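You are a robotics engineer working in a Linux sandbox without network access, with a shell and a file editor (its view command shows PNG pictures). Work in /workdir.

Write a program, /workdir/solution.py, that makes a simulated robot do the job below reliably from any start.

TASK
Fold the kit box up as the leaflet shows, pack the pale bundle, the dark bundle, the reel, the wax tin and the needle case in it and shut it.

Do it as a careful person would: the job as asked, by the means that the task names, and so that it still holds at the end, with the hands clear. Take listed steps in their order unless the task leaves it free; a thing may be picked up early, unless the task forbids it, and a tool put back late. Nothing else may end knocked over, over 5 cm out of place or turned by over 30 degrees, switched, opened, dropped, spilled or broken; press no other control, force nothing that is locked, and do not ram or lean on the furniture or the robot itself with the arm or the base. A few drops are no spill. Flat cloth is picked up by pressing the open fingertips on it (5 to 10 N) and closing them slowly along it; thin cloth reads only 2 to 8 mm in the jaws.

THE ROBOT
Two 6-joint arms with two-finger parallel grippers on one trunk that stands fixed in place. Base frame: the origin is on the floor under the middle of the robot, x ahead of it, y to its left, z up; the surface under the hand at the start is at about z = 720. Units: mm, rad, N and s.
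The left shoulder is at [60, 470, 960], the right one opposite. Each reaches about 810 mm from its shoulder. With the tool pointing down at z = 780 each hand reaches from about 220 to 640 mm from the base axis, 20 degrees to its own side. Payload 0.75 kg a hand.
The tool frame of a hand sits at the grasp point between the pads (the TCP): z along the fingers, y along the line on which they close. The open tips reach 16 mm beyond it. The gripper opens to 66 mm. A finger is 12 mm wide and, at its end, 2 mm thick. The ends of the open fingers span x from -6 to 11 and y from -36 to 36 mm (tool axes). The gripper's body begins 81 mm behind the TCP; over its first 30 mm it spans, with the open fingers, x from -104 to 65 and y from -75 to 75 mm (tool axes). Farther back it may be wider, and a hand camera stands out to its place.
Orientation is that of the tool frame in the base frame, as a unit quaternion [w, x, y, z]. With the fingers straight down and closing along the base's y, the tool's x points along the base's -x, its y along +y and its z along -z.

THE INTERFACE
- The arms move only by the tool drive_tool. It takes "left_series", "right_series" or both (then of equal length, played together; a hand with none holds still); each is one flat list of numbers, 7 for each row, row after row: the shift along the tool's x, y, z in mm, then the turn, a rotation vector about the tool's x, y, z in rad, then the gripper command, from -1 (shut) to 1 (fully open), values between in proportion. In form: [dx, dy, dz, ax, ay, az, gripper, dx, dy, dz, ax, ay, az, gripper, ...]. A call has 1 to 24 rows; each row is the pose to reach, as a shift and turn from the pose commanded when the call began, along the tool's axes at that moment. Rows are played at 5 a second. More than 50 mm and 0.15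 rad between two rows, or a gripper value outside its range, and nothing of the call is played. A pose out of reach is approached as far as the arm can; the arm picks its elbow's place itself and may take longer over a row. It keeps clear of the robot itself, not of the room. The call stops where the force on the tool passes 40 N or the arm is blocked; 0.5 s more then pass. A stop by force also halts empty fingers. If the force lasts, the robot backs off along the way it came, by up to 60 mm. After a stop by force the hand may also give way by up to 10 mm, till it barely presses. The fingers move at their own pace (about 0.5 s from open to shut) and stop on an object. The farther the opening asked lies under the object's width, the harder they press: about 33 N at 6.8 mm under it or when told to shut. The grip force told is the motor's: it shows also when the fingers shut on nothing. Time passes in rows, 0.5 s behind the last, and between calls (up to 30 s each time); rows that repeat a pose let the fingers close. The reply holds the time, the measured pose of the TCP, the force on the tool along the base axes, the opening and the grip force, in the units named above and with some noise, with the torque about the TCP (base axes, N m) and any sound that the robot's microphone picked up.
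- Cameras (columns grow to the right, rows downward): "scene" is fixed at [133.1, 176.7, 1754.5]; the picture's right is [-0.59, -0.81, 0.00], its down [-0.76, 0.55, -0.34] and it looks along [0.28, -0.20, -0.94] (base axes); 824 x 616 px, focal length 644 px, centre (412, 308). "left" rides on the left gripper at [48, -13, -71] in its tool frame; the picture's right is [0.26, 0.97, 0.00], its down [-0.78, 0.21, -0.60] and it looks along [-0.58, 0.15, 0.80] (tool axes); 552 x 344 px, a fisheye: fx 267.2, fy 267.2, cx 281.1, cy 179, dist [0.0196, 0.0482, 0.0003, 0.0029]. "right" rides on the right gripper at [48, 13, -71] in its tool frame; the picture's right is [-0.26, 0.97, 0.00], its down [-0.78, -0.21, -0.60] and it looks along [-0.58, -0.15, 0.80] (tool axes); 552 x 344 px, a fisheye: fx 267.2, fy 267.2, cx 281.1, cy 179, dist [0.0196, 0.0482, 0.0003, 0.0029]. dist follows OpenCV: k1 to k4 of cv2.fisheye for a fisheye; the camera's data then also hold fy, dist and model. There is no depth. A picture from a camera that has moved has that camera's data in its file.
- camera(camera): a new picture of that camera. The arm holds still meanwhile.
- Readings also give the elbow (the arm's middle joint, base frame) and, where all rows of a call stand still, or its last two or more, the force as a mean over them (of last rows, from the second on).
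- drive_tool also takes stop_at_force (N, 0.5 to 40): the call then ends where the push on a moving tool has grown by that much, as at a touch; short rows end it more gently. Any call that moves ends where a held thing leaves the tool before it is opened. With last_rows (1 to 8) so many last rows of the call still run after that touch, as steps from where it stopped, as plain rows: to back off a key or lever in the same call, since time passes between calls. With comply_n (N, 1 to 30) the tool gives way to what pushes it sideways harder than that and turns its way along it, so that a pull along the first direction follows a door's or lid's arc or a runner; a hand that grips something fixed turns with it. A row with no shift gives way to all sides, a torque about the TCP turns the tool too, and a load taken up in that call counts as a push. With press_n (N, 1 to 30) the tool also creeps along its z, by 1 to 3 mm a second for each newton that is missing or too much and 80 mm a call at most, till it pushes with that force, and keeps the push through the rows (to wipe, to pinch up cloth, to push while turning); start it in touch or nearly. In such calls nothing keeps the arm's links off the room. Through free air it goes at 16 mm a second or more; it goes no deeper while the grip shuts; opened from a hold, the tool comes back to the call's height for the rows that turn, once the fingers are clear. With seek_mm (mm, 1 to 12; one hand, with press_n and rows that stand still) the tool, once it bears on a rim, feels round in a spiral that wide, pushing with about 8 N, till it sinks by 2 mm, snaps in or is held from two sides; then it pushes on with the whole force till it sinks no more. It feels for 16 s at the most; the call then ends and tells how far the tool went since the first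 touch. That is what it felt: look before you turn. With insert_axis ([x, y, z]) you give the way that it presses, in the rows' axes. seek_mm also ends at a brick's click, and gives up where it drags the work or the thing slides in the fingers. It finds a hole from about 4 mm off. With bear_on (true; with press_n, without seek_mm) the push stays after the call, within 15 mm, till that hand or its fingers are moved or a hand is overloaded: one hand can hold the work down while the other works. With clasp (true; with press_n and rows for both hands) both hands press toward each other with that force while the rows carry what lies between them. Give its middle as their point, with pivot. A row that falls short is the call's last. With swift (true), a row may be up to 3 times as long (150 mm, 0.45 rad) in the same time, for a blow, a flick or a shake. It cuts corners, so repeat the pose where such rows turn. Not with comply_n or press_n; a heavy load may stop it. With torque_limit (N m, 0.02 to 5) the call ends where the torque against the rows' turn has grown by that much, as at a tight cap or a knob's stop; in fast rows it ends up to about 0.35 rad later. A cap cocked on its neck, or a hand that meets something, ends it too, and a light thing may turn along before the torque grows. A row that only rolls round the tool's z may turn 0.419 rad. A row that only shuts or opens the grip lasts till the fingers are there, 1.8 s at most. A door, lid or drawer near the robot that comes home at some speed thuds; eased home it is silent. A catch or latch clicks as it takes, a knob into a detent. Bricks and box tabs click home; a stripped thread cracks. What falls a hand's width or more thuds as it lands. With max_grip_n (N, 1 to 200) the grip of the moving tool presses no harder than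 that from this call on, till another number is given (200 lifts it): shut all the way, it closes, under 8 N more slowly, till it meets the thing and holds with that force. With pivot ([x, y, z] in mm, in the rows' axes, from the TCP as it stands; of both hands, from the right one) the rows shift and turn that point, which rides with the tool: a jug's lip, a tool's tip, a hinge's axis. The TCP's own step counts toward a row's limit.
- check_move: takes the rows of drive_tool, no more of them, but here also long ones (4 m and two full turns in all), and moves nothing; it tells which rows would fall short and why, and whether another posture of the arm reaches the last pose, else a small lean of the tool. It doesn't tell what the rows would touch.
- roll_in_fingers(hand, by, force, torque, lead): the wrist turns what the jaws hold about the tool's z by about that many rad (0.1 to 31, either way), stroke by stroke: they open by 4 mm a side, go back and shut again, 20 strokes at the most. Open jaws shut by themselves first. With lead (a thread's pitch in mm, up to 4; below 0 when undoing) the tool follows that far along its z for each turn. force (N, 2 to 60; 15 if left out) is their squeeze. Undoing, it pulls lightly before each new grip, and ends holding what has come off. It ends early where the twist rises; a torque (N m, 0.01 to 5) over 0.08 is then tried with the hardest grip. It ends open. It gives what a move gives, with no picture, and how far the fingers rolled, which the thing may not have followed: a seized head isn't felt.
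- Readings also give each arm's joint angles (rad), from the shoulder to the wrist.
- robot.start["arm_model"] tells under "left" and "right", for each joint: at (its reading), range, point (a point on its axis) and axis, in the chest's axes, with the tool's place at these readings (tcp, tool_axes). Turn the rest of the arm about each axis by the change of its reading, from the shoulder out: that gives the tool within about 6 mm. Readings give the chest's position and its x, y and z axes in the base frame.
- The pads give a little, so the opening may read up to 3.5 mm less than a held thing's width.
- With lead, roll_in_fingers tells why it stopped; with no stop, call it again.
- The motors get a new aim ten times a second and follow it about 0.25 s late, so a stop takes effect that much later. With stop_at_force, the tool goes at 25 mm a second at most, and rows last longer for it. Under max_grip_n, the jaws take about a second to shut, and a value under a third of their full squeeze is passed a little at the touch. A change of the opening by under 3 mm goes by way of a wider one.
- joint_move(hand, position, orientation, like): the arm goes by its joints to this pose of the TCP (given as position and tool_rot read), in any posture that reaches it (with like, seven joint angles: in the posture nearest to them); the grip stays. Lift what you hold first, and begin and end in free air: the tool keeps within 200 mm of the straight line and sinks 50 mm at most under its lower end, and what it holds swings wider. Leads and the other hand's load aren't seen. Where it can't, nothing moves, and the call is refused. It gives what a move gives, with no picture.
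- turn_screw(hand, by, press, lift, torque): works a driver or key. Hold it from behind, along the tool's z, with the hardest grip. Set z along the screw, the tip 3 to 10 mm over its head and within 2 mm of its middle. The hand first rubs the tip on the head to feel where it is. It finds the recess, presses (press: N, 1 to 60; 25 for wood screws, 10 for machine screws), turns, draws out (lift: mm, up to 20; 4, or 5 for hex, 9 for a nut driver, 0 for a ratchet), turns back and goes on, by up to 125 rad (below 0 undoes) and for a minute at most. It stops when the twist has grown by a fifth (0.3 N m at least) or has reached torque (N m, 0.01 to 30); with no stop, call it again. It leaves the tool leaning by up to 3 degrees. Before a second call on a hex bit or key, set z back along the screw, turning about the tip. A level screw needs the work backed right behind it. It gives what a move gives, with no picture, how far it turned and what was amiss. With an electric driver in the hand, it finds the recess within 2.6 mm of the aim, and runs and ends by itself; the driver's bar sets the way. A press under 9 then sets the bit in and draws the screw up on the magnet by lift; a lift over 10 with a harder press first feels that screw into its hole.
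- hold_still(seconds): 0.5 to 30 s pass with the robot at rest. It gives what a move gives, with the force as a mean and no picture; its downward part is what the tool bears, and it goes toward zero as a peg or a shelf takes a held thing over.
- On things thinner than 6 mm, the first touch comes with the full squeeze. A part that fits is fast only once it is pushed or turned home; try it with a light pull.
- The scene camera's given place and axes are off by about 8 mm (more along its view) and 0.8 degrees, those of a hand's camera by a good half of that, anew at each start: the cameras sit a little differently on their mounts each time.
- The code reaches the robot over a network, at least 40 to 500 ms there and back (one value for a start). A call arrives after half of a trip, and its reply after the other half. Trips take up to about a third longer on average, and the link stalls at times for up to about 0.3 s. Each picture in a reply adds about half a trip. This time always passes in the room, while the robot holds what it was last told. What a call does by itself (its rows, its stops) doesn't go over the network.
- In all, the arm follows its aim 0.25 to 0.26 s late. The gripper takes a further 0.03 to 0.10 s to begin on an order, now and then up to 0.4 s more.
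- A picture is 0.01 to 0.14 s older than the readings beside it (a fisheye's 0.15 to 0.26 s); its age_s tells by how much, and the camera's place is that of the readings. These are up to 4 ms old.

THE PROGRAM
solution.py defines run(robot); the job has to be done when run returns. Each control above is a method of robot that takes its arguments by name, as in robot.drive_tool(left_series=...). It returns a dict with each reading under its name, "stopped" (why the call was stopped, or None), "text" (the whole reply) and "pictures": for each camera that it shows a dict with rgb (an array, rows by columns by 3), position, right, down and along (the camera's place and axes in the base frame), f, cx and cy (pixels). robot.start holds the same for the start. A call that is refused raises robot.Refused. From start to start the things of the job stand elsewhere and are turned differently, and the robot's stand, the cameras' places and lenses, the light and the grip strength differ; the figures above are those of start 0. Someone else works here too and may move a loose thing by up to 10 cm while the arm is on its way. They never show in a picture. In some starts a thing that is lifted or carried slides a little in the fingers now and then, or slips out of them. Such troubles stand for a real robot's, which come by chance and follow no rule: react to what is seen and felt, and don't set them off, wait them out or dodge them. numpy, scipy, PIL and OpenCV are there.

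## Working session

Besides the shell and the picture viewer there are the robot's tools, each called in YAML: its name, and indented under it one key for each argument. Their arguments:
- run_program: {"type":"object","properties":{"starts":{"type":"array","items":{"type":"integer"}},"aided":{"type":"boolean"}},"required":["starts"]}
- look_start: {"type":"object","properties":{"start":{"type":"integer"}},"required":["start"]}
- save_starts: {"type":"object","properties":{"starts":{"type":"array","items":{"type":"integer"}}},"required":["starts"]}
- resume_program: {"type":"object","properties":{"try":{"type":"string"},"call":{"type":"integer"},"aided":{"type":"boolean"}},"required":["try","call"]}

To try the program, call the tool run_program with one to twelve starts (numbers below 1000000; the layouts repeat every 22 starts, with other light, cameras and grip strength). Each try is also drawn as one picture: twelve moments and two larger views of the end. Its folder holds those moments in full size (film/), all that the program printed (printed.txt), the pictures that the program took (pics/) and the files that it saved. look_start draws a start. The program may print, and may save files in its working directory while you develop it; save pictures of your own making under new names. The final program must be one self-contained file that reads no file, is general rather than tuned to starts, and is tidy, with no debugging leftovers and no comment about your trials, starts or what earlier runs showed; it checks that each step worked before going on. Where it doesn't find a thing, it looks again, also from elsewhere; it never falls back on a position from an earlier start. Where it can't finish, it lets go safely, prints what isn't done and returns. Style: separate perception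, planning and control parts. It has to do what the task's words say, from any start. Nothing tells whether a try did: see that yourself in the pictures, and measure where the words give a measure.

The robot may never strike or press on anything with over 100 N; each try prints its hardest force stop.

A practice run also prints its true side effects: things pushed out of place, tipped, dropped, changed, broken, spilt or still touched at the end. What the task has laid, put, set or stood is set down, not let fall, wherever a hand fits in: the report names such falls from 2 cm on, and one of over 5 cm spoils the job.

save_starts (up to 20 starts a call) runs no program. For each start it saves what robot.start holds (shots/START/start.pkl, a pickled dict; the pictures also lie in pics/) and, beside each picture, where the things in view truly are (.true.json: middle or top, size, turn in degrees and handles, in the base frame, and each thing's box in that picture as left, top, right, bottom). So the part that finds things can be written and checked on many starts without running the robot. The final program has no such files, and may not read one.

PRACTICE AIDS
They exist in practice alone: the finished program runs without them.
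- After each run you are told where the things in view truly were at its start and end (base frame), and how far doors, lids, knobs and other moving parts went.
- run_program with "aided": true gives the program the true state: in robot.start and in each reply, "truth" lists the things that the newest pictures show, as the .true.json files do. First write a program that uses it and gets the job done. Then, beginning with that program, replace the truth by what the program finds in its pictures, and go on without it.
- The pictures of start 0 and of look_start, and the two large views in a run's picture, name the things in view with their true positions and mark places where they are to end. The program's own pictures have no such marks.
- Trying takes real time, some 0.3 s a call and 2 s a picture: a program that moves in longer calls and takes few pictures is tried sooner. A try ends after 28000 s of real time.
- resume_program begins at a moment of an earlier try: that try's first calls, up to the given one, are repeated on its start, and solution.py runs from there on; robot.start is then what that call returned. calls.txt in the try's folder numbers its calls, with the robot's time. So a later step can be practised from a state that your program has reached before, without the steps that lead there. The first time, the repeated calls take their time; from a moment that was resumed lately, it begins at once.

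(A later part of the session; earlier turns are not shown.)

```bash
cd /workdir; cat src/45_find.py; cat src/85_pack.py; cat src/90_job.py
```

```text
# ======================================================================================
# Perception: finding the card and the leaflet
# ======================================================================================

def table_grid(xs, ys, step, height=0.0):
    x, y = np.meshgrid(np.arange(*xs, step), np.arange(*ys, step), indexing="ij")
    return np.stack([x, y, np.full(x.shape, TABLE + height)], -1)


def colours_at(view, eye, points):
    """Light and tint at points of the room, and which of them the picture shows; the arms are too dark to count."""
    pixels = view.project(eye, points)
    light, tint = view.sample(view.light, pixels), view.sample(view.tint, pixels)
    return light, tint, view.shows(pixels, 1) & ((points - eye[:3, 3]) @ eye[:3, 2] > 0) & (light > DARK)


def mat_colour(view, eye):
    """Light and tint of the bare table."""
    light, tint, shown = colours_at(view, eye, table_grid((250, 750), (-550, 550), 10))
    bare = shown & (tint < np.percentile(tint[shown], 15) + 0.035) if shown.any() else ~shown
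    return np.median(light[bare]), np.median(tint[bare])


def find_card(view, eye, yaws=range(-180, 180, 3)):
    """Place of the flat card, and the share of it that the picture bears out."""
    step, middle = 5.0, vec(0, 73, 0)
    grid, patch = table_grid((50, 850), (-700, 700), step), table_grid((-310, 311), (-310, 311), step, THICK / 2)
    _, tint, shown = colours_at(view, eye, grid)
    evidence = (shown * np.where(tint > CARD_TINT, 1, -1)).astype(np.float32)
    distance = Box((*-middle[:2], 0)).distance(patch.reshape(-1, 3)).reshape(patch.shape[:2])
    template = ((distance <= 0) - 1.5 * ((distance > 3) & (distance < 25))).astype(np.float32)
    best = (-np.inf, None)
    for yaw in yaws:
        rotation = cv2.getRotationMatrix2D((len(patch) // 2,) * 2, yaw, 1)
        scores = cv2.filter2D(evidence, -1, cv2.warpAffine(template, rotation, template.shape), borderType=cv2.BORDER_CONSTANT)
        if scores.max() > best[0]:
            spot = grid[np.unravel_index(scores.argmax(), scores.shape)] - turn(EZ, yaw) @ middle
            best = scores.max(), vec(*spot[:2], yaw)
    return best[1], best[0] / abs(template).sum()


def leaflet_foot(view, eye):
    """Points where, going away from the robot, the bare table gives way to paper."""
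    grid, (mat_light, mat_tint) = table_grid((500, 860), (-520, 480), 4), mat_colour(view, eye)
    light, tint, shown = colours_at(view, eye, grid)
    paper = shown & (tint > mat_tint + 0.045) & (tint < CARD_TINT + 0.02) & (light > 1.1 * mat_light)
    bare = shown & (tint < mat_tint + 0.045)
    rows = np.arange(3, len(grid) - 14)
    edge = np.array([bare[row - 3] & paper[row] & ~paper[row - 1] & (paper[row:row + 14].mean(0) > 0.4) for row in rows])
    columns = np.flatnonzero(edge.any(0))
    return grid[rows[edge.argmax(0)[columns]], columns, :2]


def find_leaflet(foot):
    """The leaflet that stands on most of these points, or None."""
    best, width = foot[:0], 425.0
    for a, b in itertools.combinations(foot[::1 + len(foot) // 40], 2):
        along = unit(b - a) * np.sign(b[1] - a[1])
        near = foot[abs((foot - a) @ (along[::-1] * (1, -1))) < 7]
        if along[1] > 0.86 and len(near) > len(best):
            spans = abs(near @ along - (near @ along)[:, None] - width / 2) <= width / 2
            best = max(best, near[spans[spans.sum(1).argmax()]], key=len)
    if len(best) < 25:
        return None
    line = np.polyfit(best[:, 1], best[:, 0], 1)
    right, left = (vec(np.polyval(line, y), y) for y in np.percentile(best[:, 1], (2, 98)))
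    unseen = max(10, width - np.linalg.norm(left - right)) * unit(left - right)
    return Leaflet(right - unseen, left + unseen)
# ======================================================================================
# Control: moving the things
# ======================================================================================

class Packer:
    """Takes things up and sets them down."""

    def __init__(self, rig, eyes):
        self.rig, self.eyes, self.room = rig, eyes, rig.room
        self.parked = set()

    def park(self, name):
        """Put a thing out of the way and within easy reach."""
        hand = hand_for(self.room.things[name])
        self.move(hand, name, lambda thing: parking_places(self.rig.arms[hand], self.room, thing, self.eyes.is_bare))
        self.parked.add(name)

    def pack(self, name):
        """Put a thing in the box; one that is awkward to reach is first brought nearer."""
        thing = self.room.things[name]
        hand = hand_for(thing)
        if name not in self.parked and plan_transfer(self.rig.arms[hand], self.room, thing, packing_places(self.room, thing)).ease < -2:
            self.park(name)
        self.parked.discard(name)
        self.move(hand, name, lambda thing: packing_places(self.room, thing))

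    def move(self, hand, name, goals):
        rig = self.rig
        transfer = self._come_over(hand, name, goals)
        take, put = transfer.start.frame() @ transfer.hold, transfer.goal.frame() @ transfer.hold
        steps = carrying_steps(rig.arms[hand], self.room, transfer)
        rig.move(hand, Step(backed(take, 34), opening=min(transfer.width + 24, OPEN), pace=16))
        rig.settle(hand)
        rig.move(hand, Step(take, pace=8))
        rig.settle(hand, 1.5)
        del self.room.things[name]
        rig.laden = hand
        rig.move(hand, *[Step(take, opening=0.0)] * 5)
        self._check_grip(hand, transfer)
        rig.move(hand, Step(raised(take, 8), pace=8), *steps, Step(raised(put, 32), pace=10))
        self._check_grip(hand, transfer)
        rig.settle(hand)
        rig.move(hand, Step(raised(put, 6), pace=7), Step(put, -3 * EZ, pace=3))
        rig.move(hand, *[Step(put, opening=transfer.width + 6)] * 4)
        self.room.things[name], rig.laden = transfer.goal, None
        rig.move(hand, Step(raised(put, 30), pace=8), Step(raised(put, 62)), Step(backed(put, 92), opening=OPEN))
        self.eyes.inspect(hand, name)
        rig.retire(hand)

    def _come_over(self, hand, name, goals):
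        """Hover over a thing till it is seen where it was expected; gives the plan for moving it."""
        rig, arm = self.rig, self.rig.arms[hand]
        for _ in range(4):
            thing = self.room.things[name]
            transfer = plan_transfer(arm, self.room, thing, goals(thing))
            if transfer.ease < -25:
                raise Setback(f"the {name} is out of reach")
            rig.travel(hand, arm.joints_for(backed(transfer.start.frame() @ transfer.hold, 75)), OPEN)
            self.eyes.inspect(hand, name)
            seen = self.room.things[name]
            moved = np.r_[seen.place[:2] - thing.place[:2], 0 if seen.round else wrap(seen.place[2] - thing.place[2], 180)]
            if abs(moved).max() < 12:
                start = Thing(name, transfer.start.place + moved, seen.base)
                return transfer._replace(start=start, change=transfer.change - moved)
        raise Setback(f"the {name} does not stay in one place")

    def _check_grip(self, hand, transfer):
        if not -6 < self.rig.width(hand) - transfer.width < 4:
            raise Setback(f"the {transfer.start.name} is not in the jaws")
# ======================================================================================
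# The job: look, do the first step that is not done, and look again
# ======================================================================================

Task = namedtuple("Task", "name act panels tries", defaults=((), 6))


class Job:
    def __init__(self, robot):
        self.rig = Rig(robot)
        self.room, self.eyes = self.rig.room, Eyes(self.rig)
        self.packer, self.folder = Packer(self.rig, self.eyes), None
        self.tries = Counter()

    def run(self):
        while task := next(self.open_tasks(), None):
            if self.tries[task.name] >= task.tries:
                raise Trouble(task.name)
            self.tries[task.name] += 1
            self.attempt(task.name, task.act)
            if task.panels and not any(self.attempt("look at the card", self.eyes.survey, task.panels) for _ in range(3)):
                raise Trouble("find the card again")

    def attempt(self, name, act, *arguments):
        try:
            act(*arguments)
            return True
        except Setback as setback:
            print(f"Setback ({name}): {setback}")
            self.withdraw()
            return False

    def withdraw(self):
        for _ in range(4):
            try:
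                return self.rig.withdraw()
            except Setback:
                continue
        raise Trouble("take the hands away")

    def prepare(self):
        for hand in HANDS:
            self.rig.retire(hand)
        self.eyes.calibrate()
        self.folder = Folder(self.rig, self.eyes)

    def open_tasks(self):
        """What is still to do, in order; only the first of these is ever taken up."""
        if not self.folder:
            yield Task("find the flat card", self.prepare, tries=3)
        if missing := [name for name in KINDS if name not in self.room.things]:
            yield Task(f"find the {missing[0]}", self.eyes.search, tries=6)
        box, folder = self.room.box, self.folder
        if not box.latched():
            yield from self.fold_walls()
        if self.rig.clicks < 2 and self.tries["seat the tabs"] < 2:
            yield Task("seat the tabs", folder.seat_tabs, FRONT)
        if box.folds["back"] < 10 or not self.tries["raise the back wall"]:
            yield from self.fold_lid()
        for name, thing in ((name, self.room.things[name]) for name in KINDS):
            if not is_packed(box, thing):
                yield Task(f"pack the {name}", lambda: self.packer.pack(name), tries=6)
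        if not box.shut():
            if box.folds["back"] < 40:
                yield from self.fold_ears(EARS[2:])
            yield Task("shut the lid", folder.shut_lid, BACK + ["flap"])

    def make_room(self, within):
        box = self.room.box
        for name, thing in self.room.things.items():
            if spare_room(box, thing.footprint()).min() < 0 and not is_packed(box, thing):
                yield Task(f"put the {name} aside", lambda: self.packer.park(name))
        place = work_places(box)[0]
        change = place_change(box.place, place)
        if np.linalg.norm(change[:2]) > within or abs(change[2]) > within / 3:
            yield Task("bring the card within reach", lambda: self.folder.drag(place), ["floor"], 24)

    def fold_walls(self):
        box, folder = self.room.box, self.folder
        for side in flat_sides(box):
            yield from self.make_room(15 if box.folds[side] < LIFTED else 20)
            yield Task(f"fold side {side[1]:+}", lambda: folder.fold_side(side), [side] + ears_of(side))
        if box.folds["front"] < 30:
            yield from self.make_room(20)
            yield from self.fold_ears(EARS)
            yield Task("raise the front wall", folder.raise_front, FRONT)
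        yield Task("roll the front wall over", folder.roll_over, FRONT)

    def fold_ears(self, ears):
        """A back ear that stands out over the back wall's crease would jam it."""
        for ear in ears:
            if self.room.box.folds[ear] < (90 if ear[0] == "back ear" else 84):
                yield Task(f"fold {ear[0]} {ear[1]:+}", lambda: self.folder.fold_ear(ear), [ear], 5)

    def fold_lid(self):
        box, folder = self.room.box, self.folder
        if box.folds["back"] < 8:
            yield from self.make_room(22)
        for name in flat_lid_parts(box):
            if name == "flap":
                yield Task("fold the flap", folder.fold_flap, [name])
            yield Task(f"fold wing {name[1]:+}", lambda: folder.fold_wing(name), [name])
        yield from self.fold_ears(EARS[2:])
        yield Task("raise the back wall", folder.lift_lid, BACK)


def run(robot):
    job = Job(robot)
    try:
        job.run()
        print("The box is folded, packed and shut.")
    except Trouble as trouble:
        print(f"Not done: could not {trouble}; the steps after that are left undone.")
```

```bash
cd /workdir; cat dev/off.py dev/ed.py dev/ething.py; cat tmp/t_reach.py; cat tmp/v10.py; cat dev/x.py; cat dev/e20.py
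```

```text
exec(open('/workdir/dev/load.py').read())
exec(open('/workdir/dev/x.py').read().replace("open('log.txt','w')","sys.stdout"))
def picture(f):
    p=json.load(open(f[:-3]+'json'));p['rgb']=cv2.imread(f)[...,::-1].copy();return p
def view_of(f): return View(f[:-4].split('_')[-1],picture(f))
def truth_of(s): return {t['name']:t for f in glob.glob(f'/workdir/shots/{s}/pics/*.true.json') for t in json.load(open(f))['things']}
def looks(run):
    out=[]
    with open(run+'/looks.pkl','rb') as f:
        while True:
            try: out.append(pickle.load(f))
            except EOFError: return out
def records(pattern='04[03]',kind=None):
    out=[]
    for run in sorted(glob.glob(f'/workdir/runs/{pattern}_*')):
        if not os.path.exists(run+'/looks.pkl'): continue
        calls=[int(l.split()[0]) for l in open(run+'/calls.txt') if 'camera' in l]
        pics=sorted(glob.glob(run+'/pics/*.png'),key=lambda f:int(os.path.basename(f).split('_')[0]))[3:]
        m=dict(zip(calls,pics));last=None
        for k,r in enumerate(looks(run)):
            r['id']=f"{run[-12:-9] if run[-9]=='_' else run.split('/')[-1][:3]}.{run.split('start')[-1]}.{k}";r['files']=[m.get(n,'') for n,c,e in r['shots']];r['run']=run
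            if all(f.endswith(c+'.png') for f,(n,c,e) in zip(r['files'],r['shots'])) and kind in(None,r['kind']): out.append(r)
    return out
@functools.cache
def arms_of(run):
    st=pickle.load(open(sorted(glob.glob(run+'/st_*.pkl'))[-1],'rb'));A={h:Arm(h,st['start']) for h in HANDS}
    for h in HANDS: A[h].errors=st['errors'][h]
    return A
def shots_of(r):
    S=[(view_of(f),e) for f,(n,c,e) in zip(r['files'],r['shots'])]
    for v,e in S:
        for h,a in arms_of(r['run']).items():
            P=a.parts(a.solve(v.reported@inverse(a.mount)),OPEN)[:2] if h==v.camera else a.parts(resting_posture(a),OPEN) if len(S)>1 else []
            for p in P: v.hide(e,p)
    return S
def draw(view,eye,box=None,things=(),gain=1.3,col=(0,255,0),im=None,S=1):
    if im is None: im=cv2.resize(cv2.convertScaleAbs(view.rgb[...,::-1],alpha=gain),None,fx=S,fy=S,interpolation=cv2.INTER_CUBIC)
    P=[card_rim(view,eye,box,k)[0] for k in(0,1)] if box else []
    for t in things: P+=[raised(np.eye(4),t.kind.height)[:3,3]+t.footprint()]
    for p in P:
        for u in (view.project(eye,p)+.5)*S-.5: cv2.circle(im,tuple(np.round(u).astype(int)),0 if S<2 else 1,col,-1)
    return im
def crop(view,eye,im,centre,size=(552,344),S=1):
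    if view.camera!='scene': return im
    u=view.project(eye,centre)*S;k=1.6
    return cv2.warpAffine(im,np.array([[k,0,size[0]*S/2-k*u[0]],[0,k,size[1]*S/2-k*u[1]]]),(size[0]*S,size[1]*S),flags=cv2.INTER_CUBIC)
def sheet(ims,cols,f='/workdir/tmp/a.png'):
    ims=list(ims)
    while len(ims)%cols: ims.append(0*ims[0])
    cv2.imwrite(f,np.vstack([np.hstack(ims[i:i+cols]) for i in range(0,len(ims),cols)]))
def _p(f): return f if '/' in f else f'/workdir/src/{f}.py'
def sub(f,a,b):
    f=_p(f);s=open(f).read();assert s.count(a)==1,(f,a,s.count(a));open(f,'w').write(s.replace(a,b))
def between(f,a,b,new):
    f=_p(f);s=open(f).read();i=s.index(a);j=s.index(b,i+1) if b else len(s);open(f,'w').write(s[:i]+new+s[j:])
"ething.py thing|things step [ids]"
import os;os.environ['OMP_NUM_THREADS']=os.environ['OPENBLAS_NUM_THREADS']='1'
exec(open('/workdir/dev/off.py').read());cv2.setNumThreads(1)
import multiprocessing as mp
R=[r for r in records(os.environ.get('RUNS','04[03]'),sys.argv[1]) if not(r['id'].startswith('040.131') and int(r['id'].split('.')[-1])>55)]
R=[r for r in R if r['id'] in sys.argv[3:]] if sys.argv[3:] else R[::int(sys.argv[2])]
def one(r):
    S=shots_of(r);D.offset=r['offset'];box=Room();box.box=Box(*r['box']);out=[]
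    for n in ([r['what']] if r['what'] and not os.environ.get('ALL') else KINDS):
        t=truththing(r['T'],n) if n in r['T'] else None
        for k,(v,e) in enumerate(S):
            t0=time.process_time()
            if r['what']: x,y,_=r['things'][r['what']][0];s=sight(v,e,n,box,(x-130,x+130),(y-130,y+130))
            else: s=sight(v,e,n,box)
            if not s.thing: continue
            d=place_change(t.place,s.thing.place) if t else vec(999,999,0);d[2]=0 if s.thing.round else wrap(d[2],180)
            out.append((r['id'],n,k,v.camera,s.likeness,d,s.thing.place,t and t.base,time.process_time()-t0,n==r['what'],match_top.dbg))
    return out
with mp.Pool(2) as p: O=sum(p.map(one,R,1),[])
pickle.dump(O,open('/workdir/tmp/ething.pkl','wb'))
for n in KINDS:
    G=[o for o in O if o[1]==n and abs(o[5][:2]).max()<15];B=[o for o in O if o[1]==n and abs(o[5][:2]).max()>=15];d=np.array([o[5] for o in G])
    _print(f'{n:12s}',len(G),'like',(100*np.percentile([o[4] for o in G],(0,5,50,100))).round(),'sd',d.std(0),'max',abs(d).max(0),'| false',len(B),B and (100*np.percentile([o[4] for o in B],(50,95,100))).round())
    _print('      ink true',(100*np.percentile([o[10][1] for o in G],(0,5,20,50))).round(),'false',B and (100*np.percentile([o[10][1] for o in B],(50,80,95,100))).round())
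    for o in sorted([o for o in G if o[9]],key=lambda o:o[4])[:2]+sorted(B,key=lambda o:-o[4])[:2]+[o for o in B if o[9]][:3]: _print('      ',o[0],o[2],o[3],'%.2f'%o[4],o[5],o[6],o[7],vec(*o[10]))
    if sys.argv[1]=='things':
        W=[max([o for o in O if o[0]==i and o[1]==n],key=lambda o:o[4]) for i in {o[0] for o in O}];_print('    best',np.sort([round(100*o[4]) for o in W])[:12],'wrong',[(o[0],round(100*o[4])) for o in W if abs(o[5][:2]).max()>8])
_print('cpu',np.mean([o[8] for o in O]))
exec(open('/workdir/dev/off.py').read())
f=sorted(glob.glob('/workdir/runs/045_start315/st_*.pkl'))[-1];st=pickle.load(open(f,'rb'))
class R: start=st['start'];Refused=Exception
job=restore(st,R,os.path.dirname(f));room=job.room;arm=job.rig.arms['left'];t=room.things['pale bundle'];_print(t.place,room.leaflet.frame[:2,3],room.leaflet.width,room.leaflet.frame[:2,1],arm.hand,arm.upper,arm.fore)
r=room.sparing(room.box.standing(),t.name)
for hold,w in holding_poses(t.kind):
    Q=[arm.joints_for(backed(t.frame()@hold,b)) for b in(70,0)];c=comfort(arm,[Step(backed(t.frame()@hold,b),opening=min(w+24,OPEN)) for b in(70,0)],r)
    if min(map(arm.margin,Q))>-.24: b=arm.body(Q[1],OPEN);_print(w,(t.frame()@hold)[:3,2],round(c),Q[1],[round(arm.margin(q),2) for q in Q],round(r.clearance(b[36:]).min()),round(r.finger_clearance(b[:36]).min()))
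exec(open('/workdir/dev/off.py').read())
data=pickle.load(open('/workdir/tmp/tops.pkl','rb'));rows=[]
for n,d in data.items():
    near=[i for c,k,b,i in d if k=='thing'];ref=near[int(np.argmax([abs(cv2.Laplacian(i[60:120,80:100,1],-1)).mean() for i in near]))];al=[]
    for i in near:
        s=cv2.matchTemplate(i,ref[8:-8,60:120],cv2.TM_CCOEFF_NORMED);a,b=np.unravel_index(s.argmax(),s.shape)
        if s.max()>.6: al.append((np.roll(i,(8-a,60-b),(0,1)),a-8,b-60))
    m=np.mean([a[0] for a in al],0);sh=np.median([a[1:] for a in al],0);m=cv2.warpAffine(m,np.array([[1,0,sh[1]],[0,1,sh[0]]]),(180,180))
    p=portrait(n,.5)[0]
    rows+=[cv2.resize(np.uint8(np.clip(np.rot90(x)[...,::-1]*1.15,0,255)),None,fx=4,fy=4,interpolation=cv2.INTER_CUBIC) for x in(m[6:175,66:115],p[:,60:109])]
cv2.imwrite('/workdir/tmp/a.png',np.vstack([np.hstack(rows[i:i+2]) for i in range(0,10,2)]))
# ---- experiment helpers ----
import pickle, time, os, glob, sys, traceback
np.set_printoptions(precision=1,suppress=True,linewidth=200)
LOG=open('log.txt','w')
def log(*a):
    print(*a,file=LOG);LOG.flush()
FLAT={'left back ear':(-107.1,111.8),'back wall':(0,112.2),'left side':(-107.2,0),'front wall':(0,-112.2),'wall top':(0,-141.2),'inner wall':(0,-169.6),'right front ear':(107.1,-112.3),'left lid wing':(-96.9,222.7),'lid':(0,219.3),'left front ear':(-107.1,-112.3),'right back ear':(107.1,111.8),'right lid wing':(96.9,222.7),'lid flap':(0,321.6),'right side':(107.2,0),'':(0,0)}
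NAMES={'left side':('side',-1),'right side':('side',1),'front wall':'front','wall top':'ridge','inner wall':'inner','back wall':'back','lid':'lid','lid flap':'flap','left front ear':('front ear',-1),'right front ear':('front ear',1),'left back ear':('back ear',-1),'right back ear':('back ear',1),'left lid wing':('wing',-1),'right lid wing':('wing',1),'':'floor'}
def truthfolds(T):
    F={NAMES[n[8:]]:t['now'] for n,t in T.items() if n.startswith('kit box') and 'now' in t}
    if 'back' not in F and 'kit box lid' in T and 'kit box' in T:
        p=Box((*T['kit box']['centre'][:2],T['kit box']['yaw'])).local(T['kit box lid']['pivot']);F['back']=float(np.degrees(np.arctan2(p[2]-1,p[1]-WALL_Y)))
    return F
def truthbox(T,old=None):
    "Box from a truth dict (true frame); folds not listed are kept from old"
    folds=dict(old.folds) if old else {};new=truthfolds(T);folds.update(new)
    F=Box((0,0,0),folds).frames();a=[];b=[];seen=set(new)|{'floor'}
    for n,t in T.items():
        if n.startswith('kit box') and n[8:] in FLAT:
            p=k=NAMES[n[8:]];ok=True
            while p: ok&=p in seen or abs(folds.get(p,0))<1;p=PANELS[p].parent
            if ok: a.append(carry(F[k],vec(*FLAT[n[8:]],1.25))[:2]);b.append(t['centre'][:2])
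    if len(a)<4: return Box(vec(*T['kit box']['centre'][:2],T['kit box']['yaw']),folds) if 'kit box' in T else Box((np.nan,)*3,folds)
    a=np.array(a);b=np.array(b);a0=a-a.mean(0);b0=b-b.mean(0)
    y=np.degrees(np.arctan2((a0[:,0]*b0[:,1]-a0[:,1]*b0[:,0]).sum(),(a0*b0).sum()))
    return Box(np.r_[b.mean(0)-turn(EZ,y)[:2,:2]@a.mean(0),y],folds)
def short(k): return k if isinstance(k,str) else ''.join(w[0] for w in k[0].split())+'LR'[k[1]>0]
def folds(b,only=None): return ' '.join(f'{short(k)}={v:.0f}' for k,v in b.folds.items() if (abs(v)>1.5 if only is None else abs(v-only.folds[k])>2))
class D: task=None;offset=np.eye(4);true=None;job=None;VISION=();PEEK=();n=0
def tocal(p): return np.r_[carry(D.offset,vec(*p[:2],0))[:2],p[2]+np.degrees(rotation_vector(D.offset[:3,:3])[2])]
def union(shots): return {t['name']:t for v,_ in shots for t in v.truth}
def truththing(T,n):
    t=T[n];return Thing(n,tocal((*t['centre'][:2],t['yaw']+(90 if 'bundle' in n else 0))),max(0.,t['foot_top_z'][0]-TABLE))
class Spy:
    def __init__(s,r): s.r=r;s.count=0;s.start=r.start;s.Refused=r.Refused
    def __getattr__(s,n):
        f=getattr(s.r,n)
        def g(**k):
            s.count+=1
            try: s.last=r=f(**k)
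            except s.Refused as e: log('   !! refused',s.count,n,str(e)[:200]);raise
            odd=[l for l in r['text'].split('\n') if l and not l.startswith(('stops so far','time','left_','right_','chest','left joints','right joints'))]
            if odd and n!='camera': log('   !!',s.count,n,str(odd)[:200])
            return r
        return g
_look=Rig.look
def look(s,c):
    v=_look(s,c);v.truth=s.robot.last.get('truth',[]);v.number=s.robot.count;return v
Rig.look=look
def record(kind,eyes,shots,what,**more):
    r=eyes.room
    with open('looks.pkl','ab') as f: pickle.dump(dict(kind=kind,what=what,shots=[(v.number,v.camera,e) for v,e in shots],box=(r.box.place.copy(),dict(r.box.folds)),things={n:(t.place.copy(),t.base) for n,t in r.things.items()},T=union(shots),offset=D.offset,task=D.task,mounts={h:a.true_mount() for h,a in eyes.rig.arms.items()},**more),f)
_calibrate=Eyes.calibrate
def calibrate(s):
    _calibrate(s);T=union([s.shoot('scene')])
    if 'kit box' in T: t=truthbox(T);D.offset=on_table(s.room.box.place)@inverse(on_table(t.place));D.true=Box(s.room.box.place);log('cal',s.room.box.place,t.place)
    log('leaflet',s.room.leaflet.frame[:2,3],round(s.room.leaflet.width))
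Eyes.calibrate=calibrate
_finish=Calibration.finish
def finish(s):
    g=_finish(s);log('good',[int(v) for v in g.values()],*[c.errors for c in s.cameras.values()]);return g
Calibration.finish=finish
_see={n:getattr(Eyes,n,None) for n in('see_card','see_things','see_thing')}
def see_card(s,shots,panels,*a):
    T=union(shots);box=s.room.box;t=None
    if T:
        t=truthbox(T,Box(box.place,{**D.true.folds,**{p:box.folds[p] for p in panels}}));t.place=box.place.copy() if np.isnan(t.place[0]) else tocal(t.place);D.true=t
    old=Box(a[0].place,a[0].folds);record('card',s,shots,panels,true=t and (t.place,t.folds),expected=(old.place,old.folds))
    if 'card' in D.VISION: _see['see_card'](s,shots,panels,*a)
    else: s.room.move_box(t.place);box.folds.update(t.folds)
    log('##' if len(shots)>1 else '  glance','t=%d'%s.rig.reply['time'],'#%d'%s.rig.robot.count,box.place,folds(box) if len(shots)>1 else folds(box,old),*(['| TRUE',place_change(box.place,t.place),folds(t,box)] if t and 'card' in D.VISION else []))
def tell_things(s,T,names):
    for n in names:
        t=s.room.things.get(n);u=truththing(T,n) if n in T else None
        log('  thing',n,t and t.place,t and t.base,*(['| TRUE',place_change(t.place,u.place) if t else u.place] if u and 'things' in D.VISION else []),*(['tilt',T[n]['tilt']] if u and T[n]['tilt'] else []),*(['local',s.room.box.local(vec(*t.place[:2],0))[:2]] if t and t.base else []))
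def see_things(s,shots):
    T=union(shots);record('things',s,shots,None)
    if 'things' in D.VISION: _see['see_things'](s,shots)
    else: s.room.things.update({n:truththing(T,n) for n in KINDS if n in T})
    tell_things(s,T,KINDS)
def see_thing(s,shot,n):
    T=union([shot]);record('thing',s,[shot],n)
    if 'things' in D.VISION: ok=_see['see_thing'](s,shot,n)
    elif ok:=n in T: s.room.things[n]=truththing(T,n)
    tell_things(s,T,[n]);return ok
Eyes.see_card,Eyes.see_things,Eyes.see_thing=see_card,see_things,see_thing
def callers():
    f=sys._getframe(2);out=[]
    while f: out.append(f.f_code.co_name);f=f.f_back
    return out
_play=Rig.play
def play(s,aims,**o):
    _play(s,aims,**o);c=callers()
    if set(c)&{'travel','settle','look','rise','approach'} or not s.room.box: return
    tag=next(n for n in c if n not in('move','stroke','follow') or n=='move' and c.count('move')==1 and c[0]!='move') if c.count('move')<2 else 'carry'
    if 'pack' in c or 'park' in c: tag='carry'
    h=next(iter(aims)) if tag!='_tuck_flap' else list(aims)[-1];F=on_table(s.room.box.place);o=other(h);end=''
    if tag in D.PEEK:
        T={t['name']:t for k in(HANDS if tag in('shut_lid','_tuck_flap') else (h,)) for t in s.robot.camera(camera=k).get('truth',[])};b=s.room.box
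        end=' '.join(f'{short(k)}={v:.0f}' for k,v in truthfolds(T).items() if abs(v-b.folds[k])>2)
        if k:=T.get('kit box'):
            d=place_change(b.place,tocal((*k['centre'][:2],k['yaw'])));end+=(f" tilt {k['tilt']}" if k['tilt'] else '')+(f' moved {d}' if abs(d).max()>3 else '')
    log(f'    {tag[:10]:10s}',h[0],carry(inverse(F),carry(s.tool(h),TIP)),'lag',s.lag(h)@F[:3,:3],'F',(np.array(s.reply[h+'_ft_force'])@F[:3,:3]).round().astype(int),'w',s.width(h),*(['| H',s.lag(o)@F[:3,:3]] if s.drives[o].aim.push[2]<-1 else []),'#%d'%s.robot.count,end)
Rig.play=play
_team=Folder.team_up
def team_up(s,h,*a):
    st=_team(s,h,*a);t=s.rig.goal(other(h));log('   ',h,st,'holder lean',np.degrees(np.arccos(-t[2,2])).round(),s.box.local(carry(t,TIP)));return st
Folder.team_up=team_up
_over=Packer._come_over
def come_over(s,h,n,g):
    t=_over(s,h,n,g);log('   ',h,'ease %.0f'%t.ease,'lean %.0f'%np.degrees(np.arccos(-t.hold[2,2])),'width',t.width,t.start.place,'->',t.goal.place);return t
Packer._come_over=come_over
def save(job):
    rig=job.rig;r=rig.room;D.n+=1
    st=dict(errors={c:a.errors for c,a in job.eyes.cameras.items()},drives={h:{**d.__dict__,'arm':None,'aim':tuple(d.aim)} for h,d in rig.drives.items()},
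        reply={k:v for k,v in rig.reply.items() if k not in('pictures','truth')},start={k:v for k,v in D.first.items() if k!='truth'},calls=rig.robot.count,offset=D.offset,box=r.box and r.box.__dict__,true=D.true and D.true.__dict__,
        things={n:(t.place,t.base) for n,t in r.things.items()},leaflet=r.leaflet.__dict__,tries=dict(job.tries),clicks=rig.clicks,parked=job.packer.parked,task=D.task,ready=bool(job.folder),
        searched=job.eyes.searched and (job.eyes.searched[0].__dict__,[(t.name,t.place,t.base) for t in job.eyes.searched[1]]),
        overviews=[(v.camera,{**v.lens},e) for v,e in job.eyes.overviews] if job.eyes.overviews is not getattr(D,'saved',None) else None)
    D.saved=job.eyes.overviews
    st['start']['pictures']={c:{**p,'rgb':None} for c,p in st['start']['pictures'].items()}
    pickle.dump(st,open('st_%04d.pkl'%rig.robot.count,'wb'))
def restore(st,robot,folder):
    robot=Spy(robot);D.first=robot.start=st['start'];job=Job(robot);rig=job.rig;r=rig.room
    rig.reply=st['reply'];robot.count=st['calls'];D.offset=st['offset'];r.box=Box(**st['box']);D.true=st['true'] and Box(**st['true']);r.leaflet.__dict__.update(st['leaflet'])
    r.things.update({n:Thing(n,*v) for n,v in st['things'].items()});job.tries.update(st['tries']);rig.clicks=st['clicks'];job.packer.parked=st['parked'];job.folder=Folder(rig,job.eyes)
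    for c,a in job.eyes.cameras.items(): a.errors=st['errors'][c]
    for h in HANDS: d=rig.drives[h];d.__dict__.update(st['drives'][h]);d.arm=rig.arms[h];d.aim=Aim(*d.aim)
    for f in sorted(glob.glob(folder+'/st_*.pkl')):
        if int(f[-8:-4])<=st['calls'] and (o:=pickle.load(open(f,'rb'))['overviews']): job.eyes.overviews=[(View(k,p),e) for k,p,e in o]
    job.eyes.searched=st['searched'] and (Box(**st['searched'][0]),[Thing(*t) for t in st['searched'][1]])
    return job
def resume(robot,path):
    f=glob.glob('/workdir/runs/'+path+'.pkl')[0];st=pickle.load(open(f,'rb'));log('resumed',f,st['reply']['time'],robot.start['time']);job=restore(st,robot,os.path.dirname(f))
    job.tries[st['task'] if 'task' in st else max(st['tries'],key=list(st['tries']).index)]-=1;return job
_attempt=Job.attempt
def attempt(s,name,act,*a):
    if not a: D.task=name;save(s);log('==',name,s.tries[name],'t=%d'%s.rig.reply['time'],'#%d'%s.rig.robot.count)
    if name==getattr(D,'STOP',None): raise Trouble('stop')
    return _attempt(s,name,act,*a)
Job.attempt=attempt
_print=print
def print(*a,**k):
    _print(*a,**k)
    if not k and LOG is not sys.stdout: log('>>',*a)
def go(job):
    try: job.run();log('DONE t=%d'%job.rig.reply['time'])
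    except Trouble as t: log('TROUBLE',t)
    except Exception: log('CRASH',traceback.format_exc())
def fresh(robot): D.first=robot.start;return Job(Spy(robot))
_plan_team=plan_team
def plan_team(arm,holder,room,plan,holds,styles=STYLES):
    t=time.time();s,h=_plan_team(arm,holder,room,plan,holds,styles)
    log('    team %.0f/%.0f gap %.0f cpu %.0f'%(comfort(arm,plan(s),room),comfort(holder,[h],room),gap_between(stroke_body(arm,plan(s)),stroke_body(holder,[h._replace(opening=0.)])).min(),time.time()-t));return s,h
def run(robot):
    D.PEEK=('roll_over','shut_lid','_tuck_flap');D.VISION=('card','things')
    go(fresh(robot))
```

```bash
cd /workdir; cat src/67_carry.py; cat src/60_plan.py
```

```text
# ======================================================================================
# Planning: where things go, and how they are carried there
# ======================================================================================

Transfer = namedtuple("Transfer", "ease hold width start change goal")
GRIP_HEIGHT, INSIDE = 8.0, 70.0


def flat_sides(box):
    """The side walls that are still to be folded, the farther one first."""
    return [side for side in SIDES[::-1 if cosd(box.place[2]) > 0 else 1]
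            if box.folds[side] < 83 and max(box.folds[ear] for ear in ears_of(side)) < 40]


def flat_lid_parts(box):
    return [name for name, least in zip(WINGS + ["flap"], (84, 84, 40)) if box.folds[name] < least]


def work_places(box):
    """Where the card is still to lie for both hands to reach: its far side wall, its other walls, its lid, its inside."""
    facing = 1 if cosd(box.place[2]) > 0 else -1
    places = [vec(x, y * facing, 90 - 90 * facing) for x, y in ((375, -45), (403, 0), (392, -140), (380, -40))]
    if box.latched():
        return places[2 if flat_lid_parts(box) else 3:]
    return places[0 if ("side", facing) in flat_sides(box) else 1:]


def spare_room(box, points):
    """How far points on the table lie outside the space that the card, and the fingers round it, will need."""
    places = work_places(box)
    walled = box.folded(dict.fromkeys(SIDES + EARS + FRONT, 90))
    shapes = [box] * (len(places) - 2) + [walled] * min(len(places), 2)
    gaps = [Box(a + share * place_change(a, b), shape.folds).distance(points) - 10
            for a, b, shape in zip([box.place] + places, places, shapes) for share in np.linspace(0, 1, 6)]
    for place, lifted in zip(places[-2::-1], (["flap"] + WINGS, FRONT + SIDES + EARS, SIDES + EARS)):
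        gaps.append(Box(place, box.folds).distance(points, lifted) - 30)
    return np.min(gaps, axis=0)


def is_packed(box, thing):
    return abs(box.local(thing.footprint())[:, :2]).max() < INSIDE + 8 and box.latched()


def hand_for(thing):
    return "left" if thing.place[1] > 0 else "right"


def parking_places(arm, room, thing, is_bare):
    """The thing, turned in several ways, at near spots that are bare, out of the way and easy to reach."""
    step = 6.0
    grid = table_grid((220, 660), sorted((80 * arm.side, 680 * arm.side)), step)
    points, patch = grid.reshape(-1, 3), table_grid((-42, 43), (-42, 43), step)
    gaps = np.minimum(spare_room(Box(room.box.place), points) + 18, room.sparing((), thing.name).finger_clearance(
        np.c_[points, np.zeros(len(points))])).reshape(grid.shape[:2])
    bare = np.pad(is_bare(grid), 1).astype(np.uint8)
    gaps = np.minimum(gaps, step * cv2.distanceTransform(bare, cv2.DIST_L2, 3)[1:-1, 1:-1] + 10).astype(np.float32)
    reach, way = (np.linalg.norm(grid[..., :2] - centre[:2], axis=2) for centre in (arm.shoulder, thing.place))
    spots = []
    for yaw in range(0, 180, 30):
        outline = (Thing(thing.name, (0, 0, yaw)).beside(patch) < step / 2).astype(np.uint8)
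        rooms = np.min([cv2.erode(gaps, outline), (560 - reach) / 2, reach - 230, np.full(reach.shape, 34)], axis=0)
        best = np.unravel_index(np.argmax(rooms - 0.03 * way), rooms.shape)
        spots.append((rooms[best], (*grid[best][:2], yaw)))
    needed = max(16, max(spots)[0] - 6)
    if max(spots)[0] < needed:
        raise Setback(f"no bare spot for the {thing.name}")
    return [Thing(thing.name, vec(*place) + (0, 0, more)) for gap, place in spots if gap >= needed for more in (0, 180)]


def packing_places(room, thing):
    """The thing at its own place in the box or, if that is taken, at the freest others."""
    box, others = room.box, room.sparing((), thing.name).things.values()

    def at(x, y, yaw):
        return Thing(thing.name, (*box.point(x, y)[:2], box.place[2] + yaw), THICK)

    def gap(candidate):
        rim = candidate.footprint()
        return min([INSIDE + 4 - abs(box.local(rim)[:, :2]).max()] + [packed.beside(rim).min() for packed in others]
                   + [candidate.beside(vec(*packed.place[:2], 0)) for packed in others])

    x, y = np.sign(cosd(box.place[2])) * vec(*thing.kind.slot)
    spots = [(x + dx, y + dy, 90) for dx, dy in ((0, 0), (4, 0), (-4, 0), (0, 4), (0, -4)) if gap(at(x + dx, y + dy, 90)) > 2]
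    if not spots:
        spots = sorted(itertools.product(range(-54, 55, 6), range(-54, 55, 6), (0, 90)), key=lambda spot: -gap(at(*spot)))[:5]
    return [at(x, y, yaw + more) for x, y, yaw in spots for more in range(0, 360, 45 if thing.round else 180)]


def holding_poses(kind):
    """Tool poses, in a thing's own frame, in which the jaws can take it, with the width that they take."""
    ways = [(EY, kind.width)] + [(EX, kind.length)] * (kind.width < kind.length < OPEN - 10)
    return [(aim(turn(closing, lean) @ -EZ, flip * closing, GRIP_HEIGHT * EZ), width)
            for closing, width in ways for lean in (-45, -35, -25, -15, 0, 15, 25, 35, 45) for flip in SIGNS]


def carried_frames(transfer, step=15.0):
    count = 2 + int((np.linalg.norm(transfer.change[:2]) + abs(transfer.change[2])) / step)
    return [raised(on_table(transfer.start.place + share * transfer.change), transfer.goal.base)
            for share in np.linspace(0, 1, count)]


def plan_transfer(arm, room, thing, goals):
    """The easiest way to take a thing and to set it down as one of the goals."""
    room, transfers = room.sparing(room.box.standing(), thing.name), []
    starts = [Thing(thing.name, (*thing.place[:2], yaw), thing.base) for yaw in range(0, 180, 20)] if thing.round else [thing]
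    for hold, width in holding_poses(thing.kind):
        takes = [comfort(arm, [Step(backed(start.frame() @ hold, back), opening=min(width + 24, OPEN)) for back in (70, 0)], room)
                 for start in starts]
        if max(takes) > -15:
            puts = [comfort(arm, [Step(goal.frame() @ hold, opening=width + 5)], room) for goal in goals]
            transfers += [Transfer(-8 * np.logaddexp(-take / 8, -put / 8) - 0.1 * width, hold, width, start,
                                   place_change(start.place, goal.place), goal)
                          for take, start in zip(takes, starts) for put, goal in zip(puts, goals)]
    best = Transfer(-np.inf, *[None] * 5)
    for transfer in sorted(transfers, key=lambda transfer: -transfer.ease)[:150]:
        if transfer.ease <= best.ease:
            break
        postures = np.array([arm.joints_for(raised(frame @ transfer.hold, 70)) for frame in carried_frames(transfer, 60)])
        ease = min(transfer.ease, *(150 * arm.margin(q) + 5 for q in postures)) - 100 * (abs(np.diff(postures, axis=0)).max() > 2)
        best = max(best, transfer._replace(ease=ease), key=lambda transfer: transfer.ease)
    return best


def carrying_steps(arm, room, transfer):
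    """Carry a thing as low as clears the other things and the card."""
    frames, heights, needed = carried_frames(transfer), np.arange(36, 190, 6), []
    for frame in frames:
        load = np.c_[carry(frame, transfer.start.rim(12)[0]), np.zeros(len(transfer.start.rim(12)[0]))]
        balls = np.r_[arm.body(arm.joints_for(frame @ transfer.hold), transfer.width)[:-8], load]
        points = (balls[:, :3] + heights[:, None, None] * EZ).reshape(-1, 3)
        gaps = (room.box.distance(points, room.box.standing()).reshape(len(heights), -1) - balls[:, 3]).min(1)
        needed.append(max([heights[0], *(heights[gaps < 8] + 6)]))
    needed = np.max([needed, needed[1:] + needed[-1:], needed[:1] + needed[:-1]], axis=0)
    needed = np.minimum(np.maximum.accumulate(needed), np.maximum.accumulate(needed[::-1])[::-1])
    return [Step(raised(frame @ transfer.hold, height), pace=20) for frame, height in zip(frames, needed)]
# ======================================================================================
# Planning: ways through the room
# ======================================================================================

NO_PUSH = np.zeros(3)
Step = namedtuple("Step", "tool push opening pace", defaults=(NO_PUSH, None, 25.0))


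class Room:
    """What the arms have to keep clear of. The fingers may touch the card, save for the `spared` panels."""

    def __init__(self):
        self.box, self.things, self.spared = None, {}, ()
        self.leaflet = Leaflet(vec(585, -600), vec(585, 600))

    def move_box(self, place):
        """What is packed goes along with the box."""
        motion = on_table(place) @ inverse(on_table(self.box.place))
        for thing in self.things.values():
            if is_packed(self.box, thing):
                thing.place = vec(*(motion @ thing.frame())[:2, 3], thing.place[2] + place[2] - self.box.place[2])
        self.box.place[:] = place

    def clearance(self, balls):
        x, _, z, radius = balls.T
        gaps = [z - TABLE - 25, np.hypot(np.maximum(x - 175, 0), np.maximum(z - 840, 0)), self.leaflet.distance(balls[:, :3])]
        if self.box:
            gaps.append(self.box.distance(balls[:, :3]))
        return np.min(gaps, axis=0) - radius

    def finger_clearance(self, balls):
        points = balls[:, :3]
        gaps = [self.box.distance(points, self.spared), self.leaflet.distance(points)]
        return np.min(gaps + [thing.distance(points) for thing in self.things.values()], axis=0) - balls[:, 3]

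    def sparing(self, panels, but=None):
        """This room with these panels spared, and without the thing named `but`."""
        room = copy.copy(self)
        room.spared, room.things = list(panels), {name: thing for name, thing in self.things.items() if name != but}
        return room


def front_hand(box):
    return "right" if abs(wrap(box.place[2])) < 90 else "left"


def gap_between(balls, others):
    gaps = np.linalg.norm(balls[:, None, :3] - others[:, :3], axis=2) - others[:, 3]
    return gaps.min(1) - balls[:, 3]


def resting_posture(arm):
    return arm.joints_for(aim(-EZ, EY, vec(330, 380 * arm.side, 930)))


def plan_route(arm, start, end, opening, room, others, enough=22.0):
    """Postures that lead from `start` to `end`, over and round what is in the way."""
    def clearance(postures):
        balls = np.concatenate([arm.body(q, opening) for q in postures])
        return min(room.clearance(balls).min(), gap_between(balls, others).min())

    def lifted(q, lift):
        return q - vec(0, lift, 0, 0, 0, 0)

    rest, lifts = resting_posture(arm), (0.1, 0.2, 0.35)
    routes = ([[end]] + [[lifted((start + end) / 2, lift), end] for lift in lifts]
              + [[lifted(start, lift), lifted(end, lift), end] for lift in lifts]
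              + [[rest, end]] + [[lifted(start, lift), rest, lifted(end, lift), end] for lift in lifts])
    wanted, gaps = min(enough, clearance([start, end]) - 1), []
    for route in routes:
        gaps.append(clearance(np.concatenate([np.linspace(a, b, 2 + int(abs(a - b).max() / 0.12))
                                              for a, b in zip([start] + route, route)])))
        if gaps[-1] >= wanted:
            break
    return routes[int(np.argmax(gaps))]


def calibration_postures(arm, room, start, random, count=13):
    """Varied postures that show the flat card to a hand's camera, ordered into a short tour from `start`."""
    card, postures = on_table(room.box.place), []
    for _ in range(6000):
        tip = carry(card, random.uniform((-120, -190, 60), (120, 300, 170)))
        tilt = turn(EX, random.uniform(-40, 40)) @ turn(EY, random.uniform(-40, 40)) @ turn(EZ, random.uniform(-180, 180))
        tool = aim(-tilt[:, 2], tilt[:, 1], tip)
        eye, ray = carry(tool, arm.mount[:3, 3]), tool[:3, :3] @ vec(-0.35, 0, 0.93)
        spot = carry(inverse(card), eye + ray * (TABLE - eye[2]) / ray[2])
        body = carry(tool, vec(0, 0, -110))
        if (280 < tip[0] < 540 and 270 < body[0] < 500 and arm.side * body[1] > -150
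                and ray[2] < -0.5 and abs(spot[0]) < 90 and -130 < spot[1] < 260):
            q = arm.joints_for(tool)
            if arm.margin(q) > 0.2 and abs(q[3]) < 1.5 and abs(q[5]) < 2.6 and room.clearance(arm.body(q, OPEN)).min() > 15:
                postures.append(q)
        if len(postures) == 12 * count:
            break
    postures = np.array(postures)
    scaled = postures / postures.std(0)
    chosen = [int(np.argmin(abs(postures - start).sum(1)))]
    while len(chosen) < count:
        chosen.append(int(np.linalg.norm(scaled[:, None] - scaled[chosen], axis=2).min(1).argmax()))
    tour = [chosen.pop(0)]
    while chosen:
        tour.append(chosen.pop(int(abs(postures[chosen] - postures[tour[-1]]).max(1).argmin())))
    return postures[tour]


def in_sight(arm, tool, points):
    """Which points the hand's camera shows past the open fingers."""
    camera, fingers = tool @ arm.true_mount(), (arm.balls + OPEN * arm.spread)[:FINGER_BALLS]
    rays, balls = unit(carry(inverse(camera), points)), carry(inverse(arm.true_mount()), fingers[:, :3])
    sideways, downward = (unit(rays[:, :2]) * np.degrees(np.arccos(rays[:, 2:]))).T
    hidden = (np.linalg.norm(np.cross(rays[:, None], balls), axis=2) < fingers[:, 3] + 2).any(1)
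    return (abs(sideways) < 54) & (abs(downward + 1.5) < 32) & ~hidden & (rays @ camera[2, :3] < -0.55)


def viewing_posture(arm, room, eyes, target, points):
    """The posture, with the camera at one of the `eyes` and turned toward `target`, that shows most of the points."""
    best = (-np.inf, None, None)
    for eye, roll, pitch in itertools.product(eyes, range(0, 360, 30), (5, 20)):
        axes = aim(target - eye, EY, eye)[:3, :3] @ turn(EZ, roll) @ turn(EX, -pitch)
        tool = pose(axes, eye) @ inverse(arm.true_mount())
        q = arm.joints_for(tool)
        score = min(150 * arm.margin(q), 30) - 3 * abs(q[3]) - 2 * abs(q[5])
        if score + 100 > best[0] and arm.margin(q) > 0.05:
            seen = in_sight(arm, tool, points)
            score += 100 * seen.mean()
            if score > best[0]:
                score -= 3 * max(0.0, 40 - room.clearance(arm.body(q, OPEN)).min())
                best = max(best, (score, q, seen), key=lambda entry: entry[0])
    if best[1] is None:
        raise Setback("no posture shows the place")
    return best[1:]


def survey_posture(arm, room, random, worked=()):
    """A posture that shows the arm's part of the card, the front's or the lid's, and above all the worked panels."""
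    box, frames, front = room.box, room.box.frames(), HANDS[arm.side < 0] == front_hand(room.box)
    names = (["floor"] + FRONT + SIDES + EARS) if front else (["floor", "flap"] + BACK + WINGS + EARS[2:])
    names += 3 * [name for name in worked if name in names]
    points = np.concatenate([carry(frames[name], RIMS[name][0][::5]) for name in names])
    target = (points.min(0) + points.max(0)) / 2
    near = box.local(target)[1] + (-1 if front else 1) * vec(20, 80)
    heights = vec(270, 320) + max(0, placed_rim(frames)[0][:, 2].max() - TABLE - 140)
    eyes = [box.point(x, y, z) + random.uniform(-8, 8, 3) for x in (-45, 0, 45) for y in near for z in heights]
    return viewing_posture(arm, room, eyes, target, points)[0]


def search_postures(arm, room, count, random):
    """Postures that between them show the table on the arm's side."""
    points = table_grid((250, 770), (100, 580), 40).reshape(-1, 3) * (1, arm.side, 1)
    for _ in range(count):
        target = points[random.permutation(len(points))[:30]].mean(0)
        eyes = [vec(np.clip(target[0] + x, 330, 560), target[1] + y, TABLE + 310) for x in (-70, 0) for y in (-50, 50)]
        posture, seen = viewing_posture(arm, room, eyes, target, points)
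        yield posture
        points = points[~seen]
        if len(points) < 4:
            return
```

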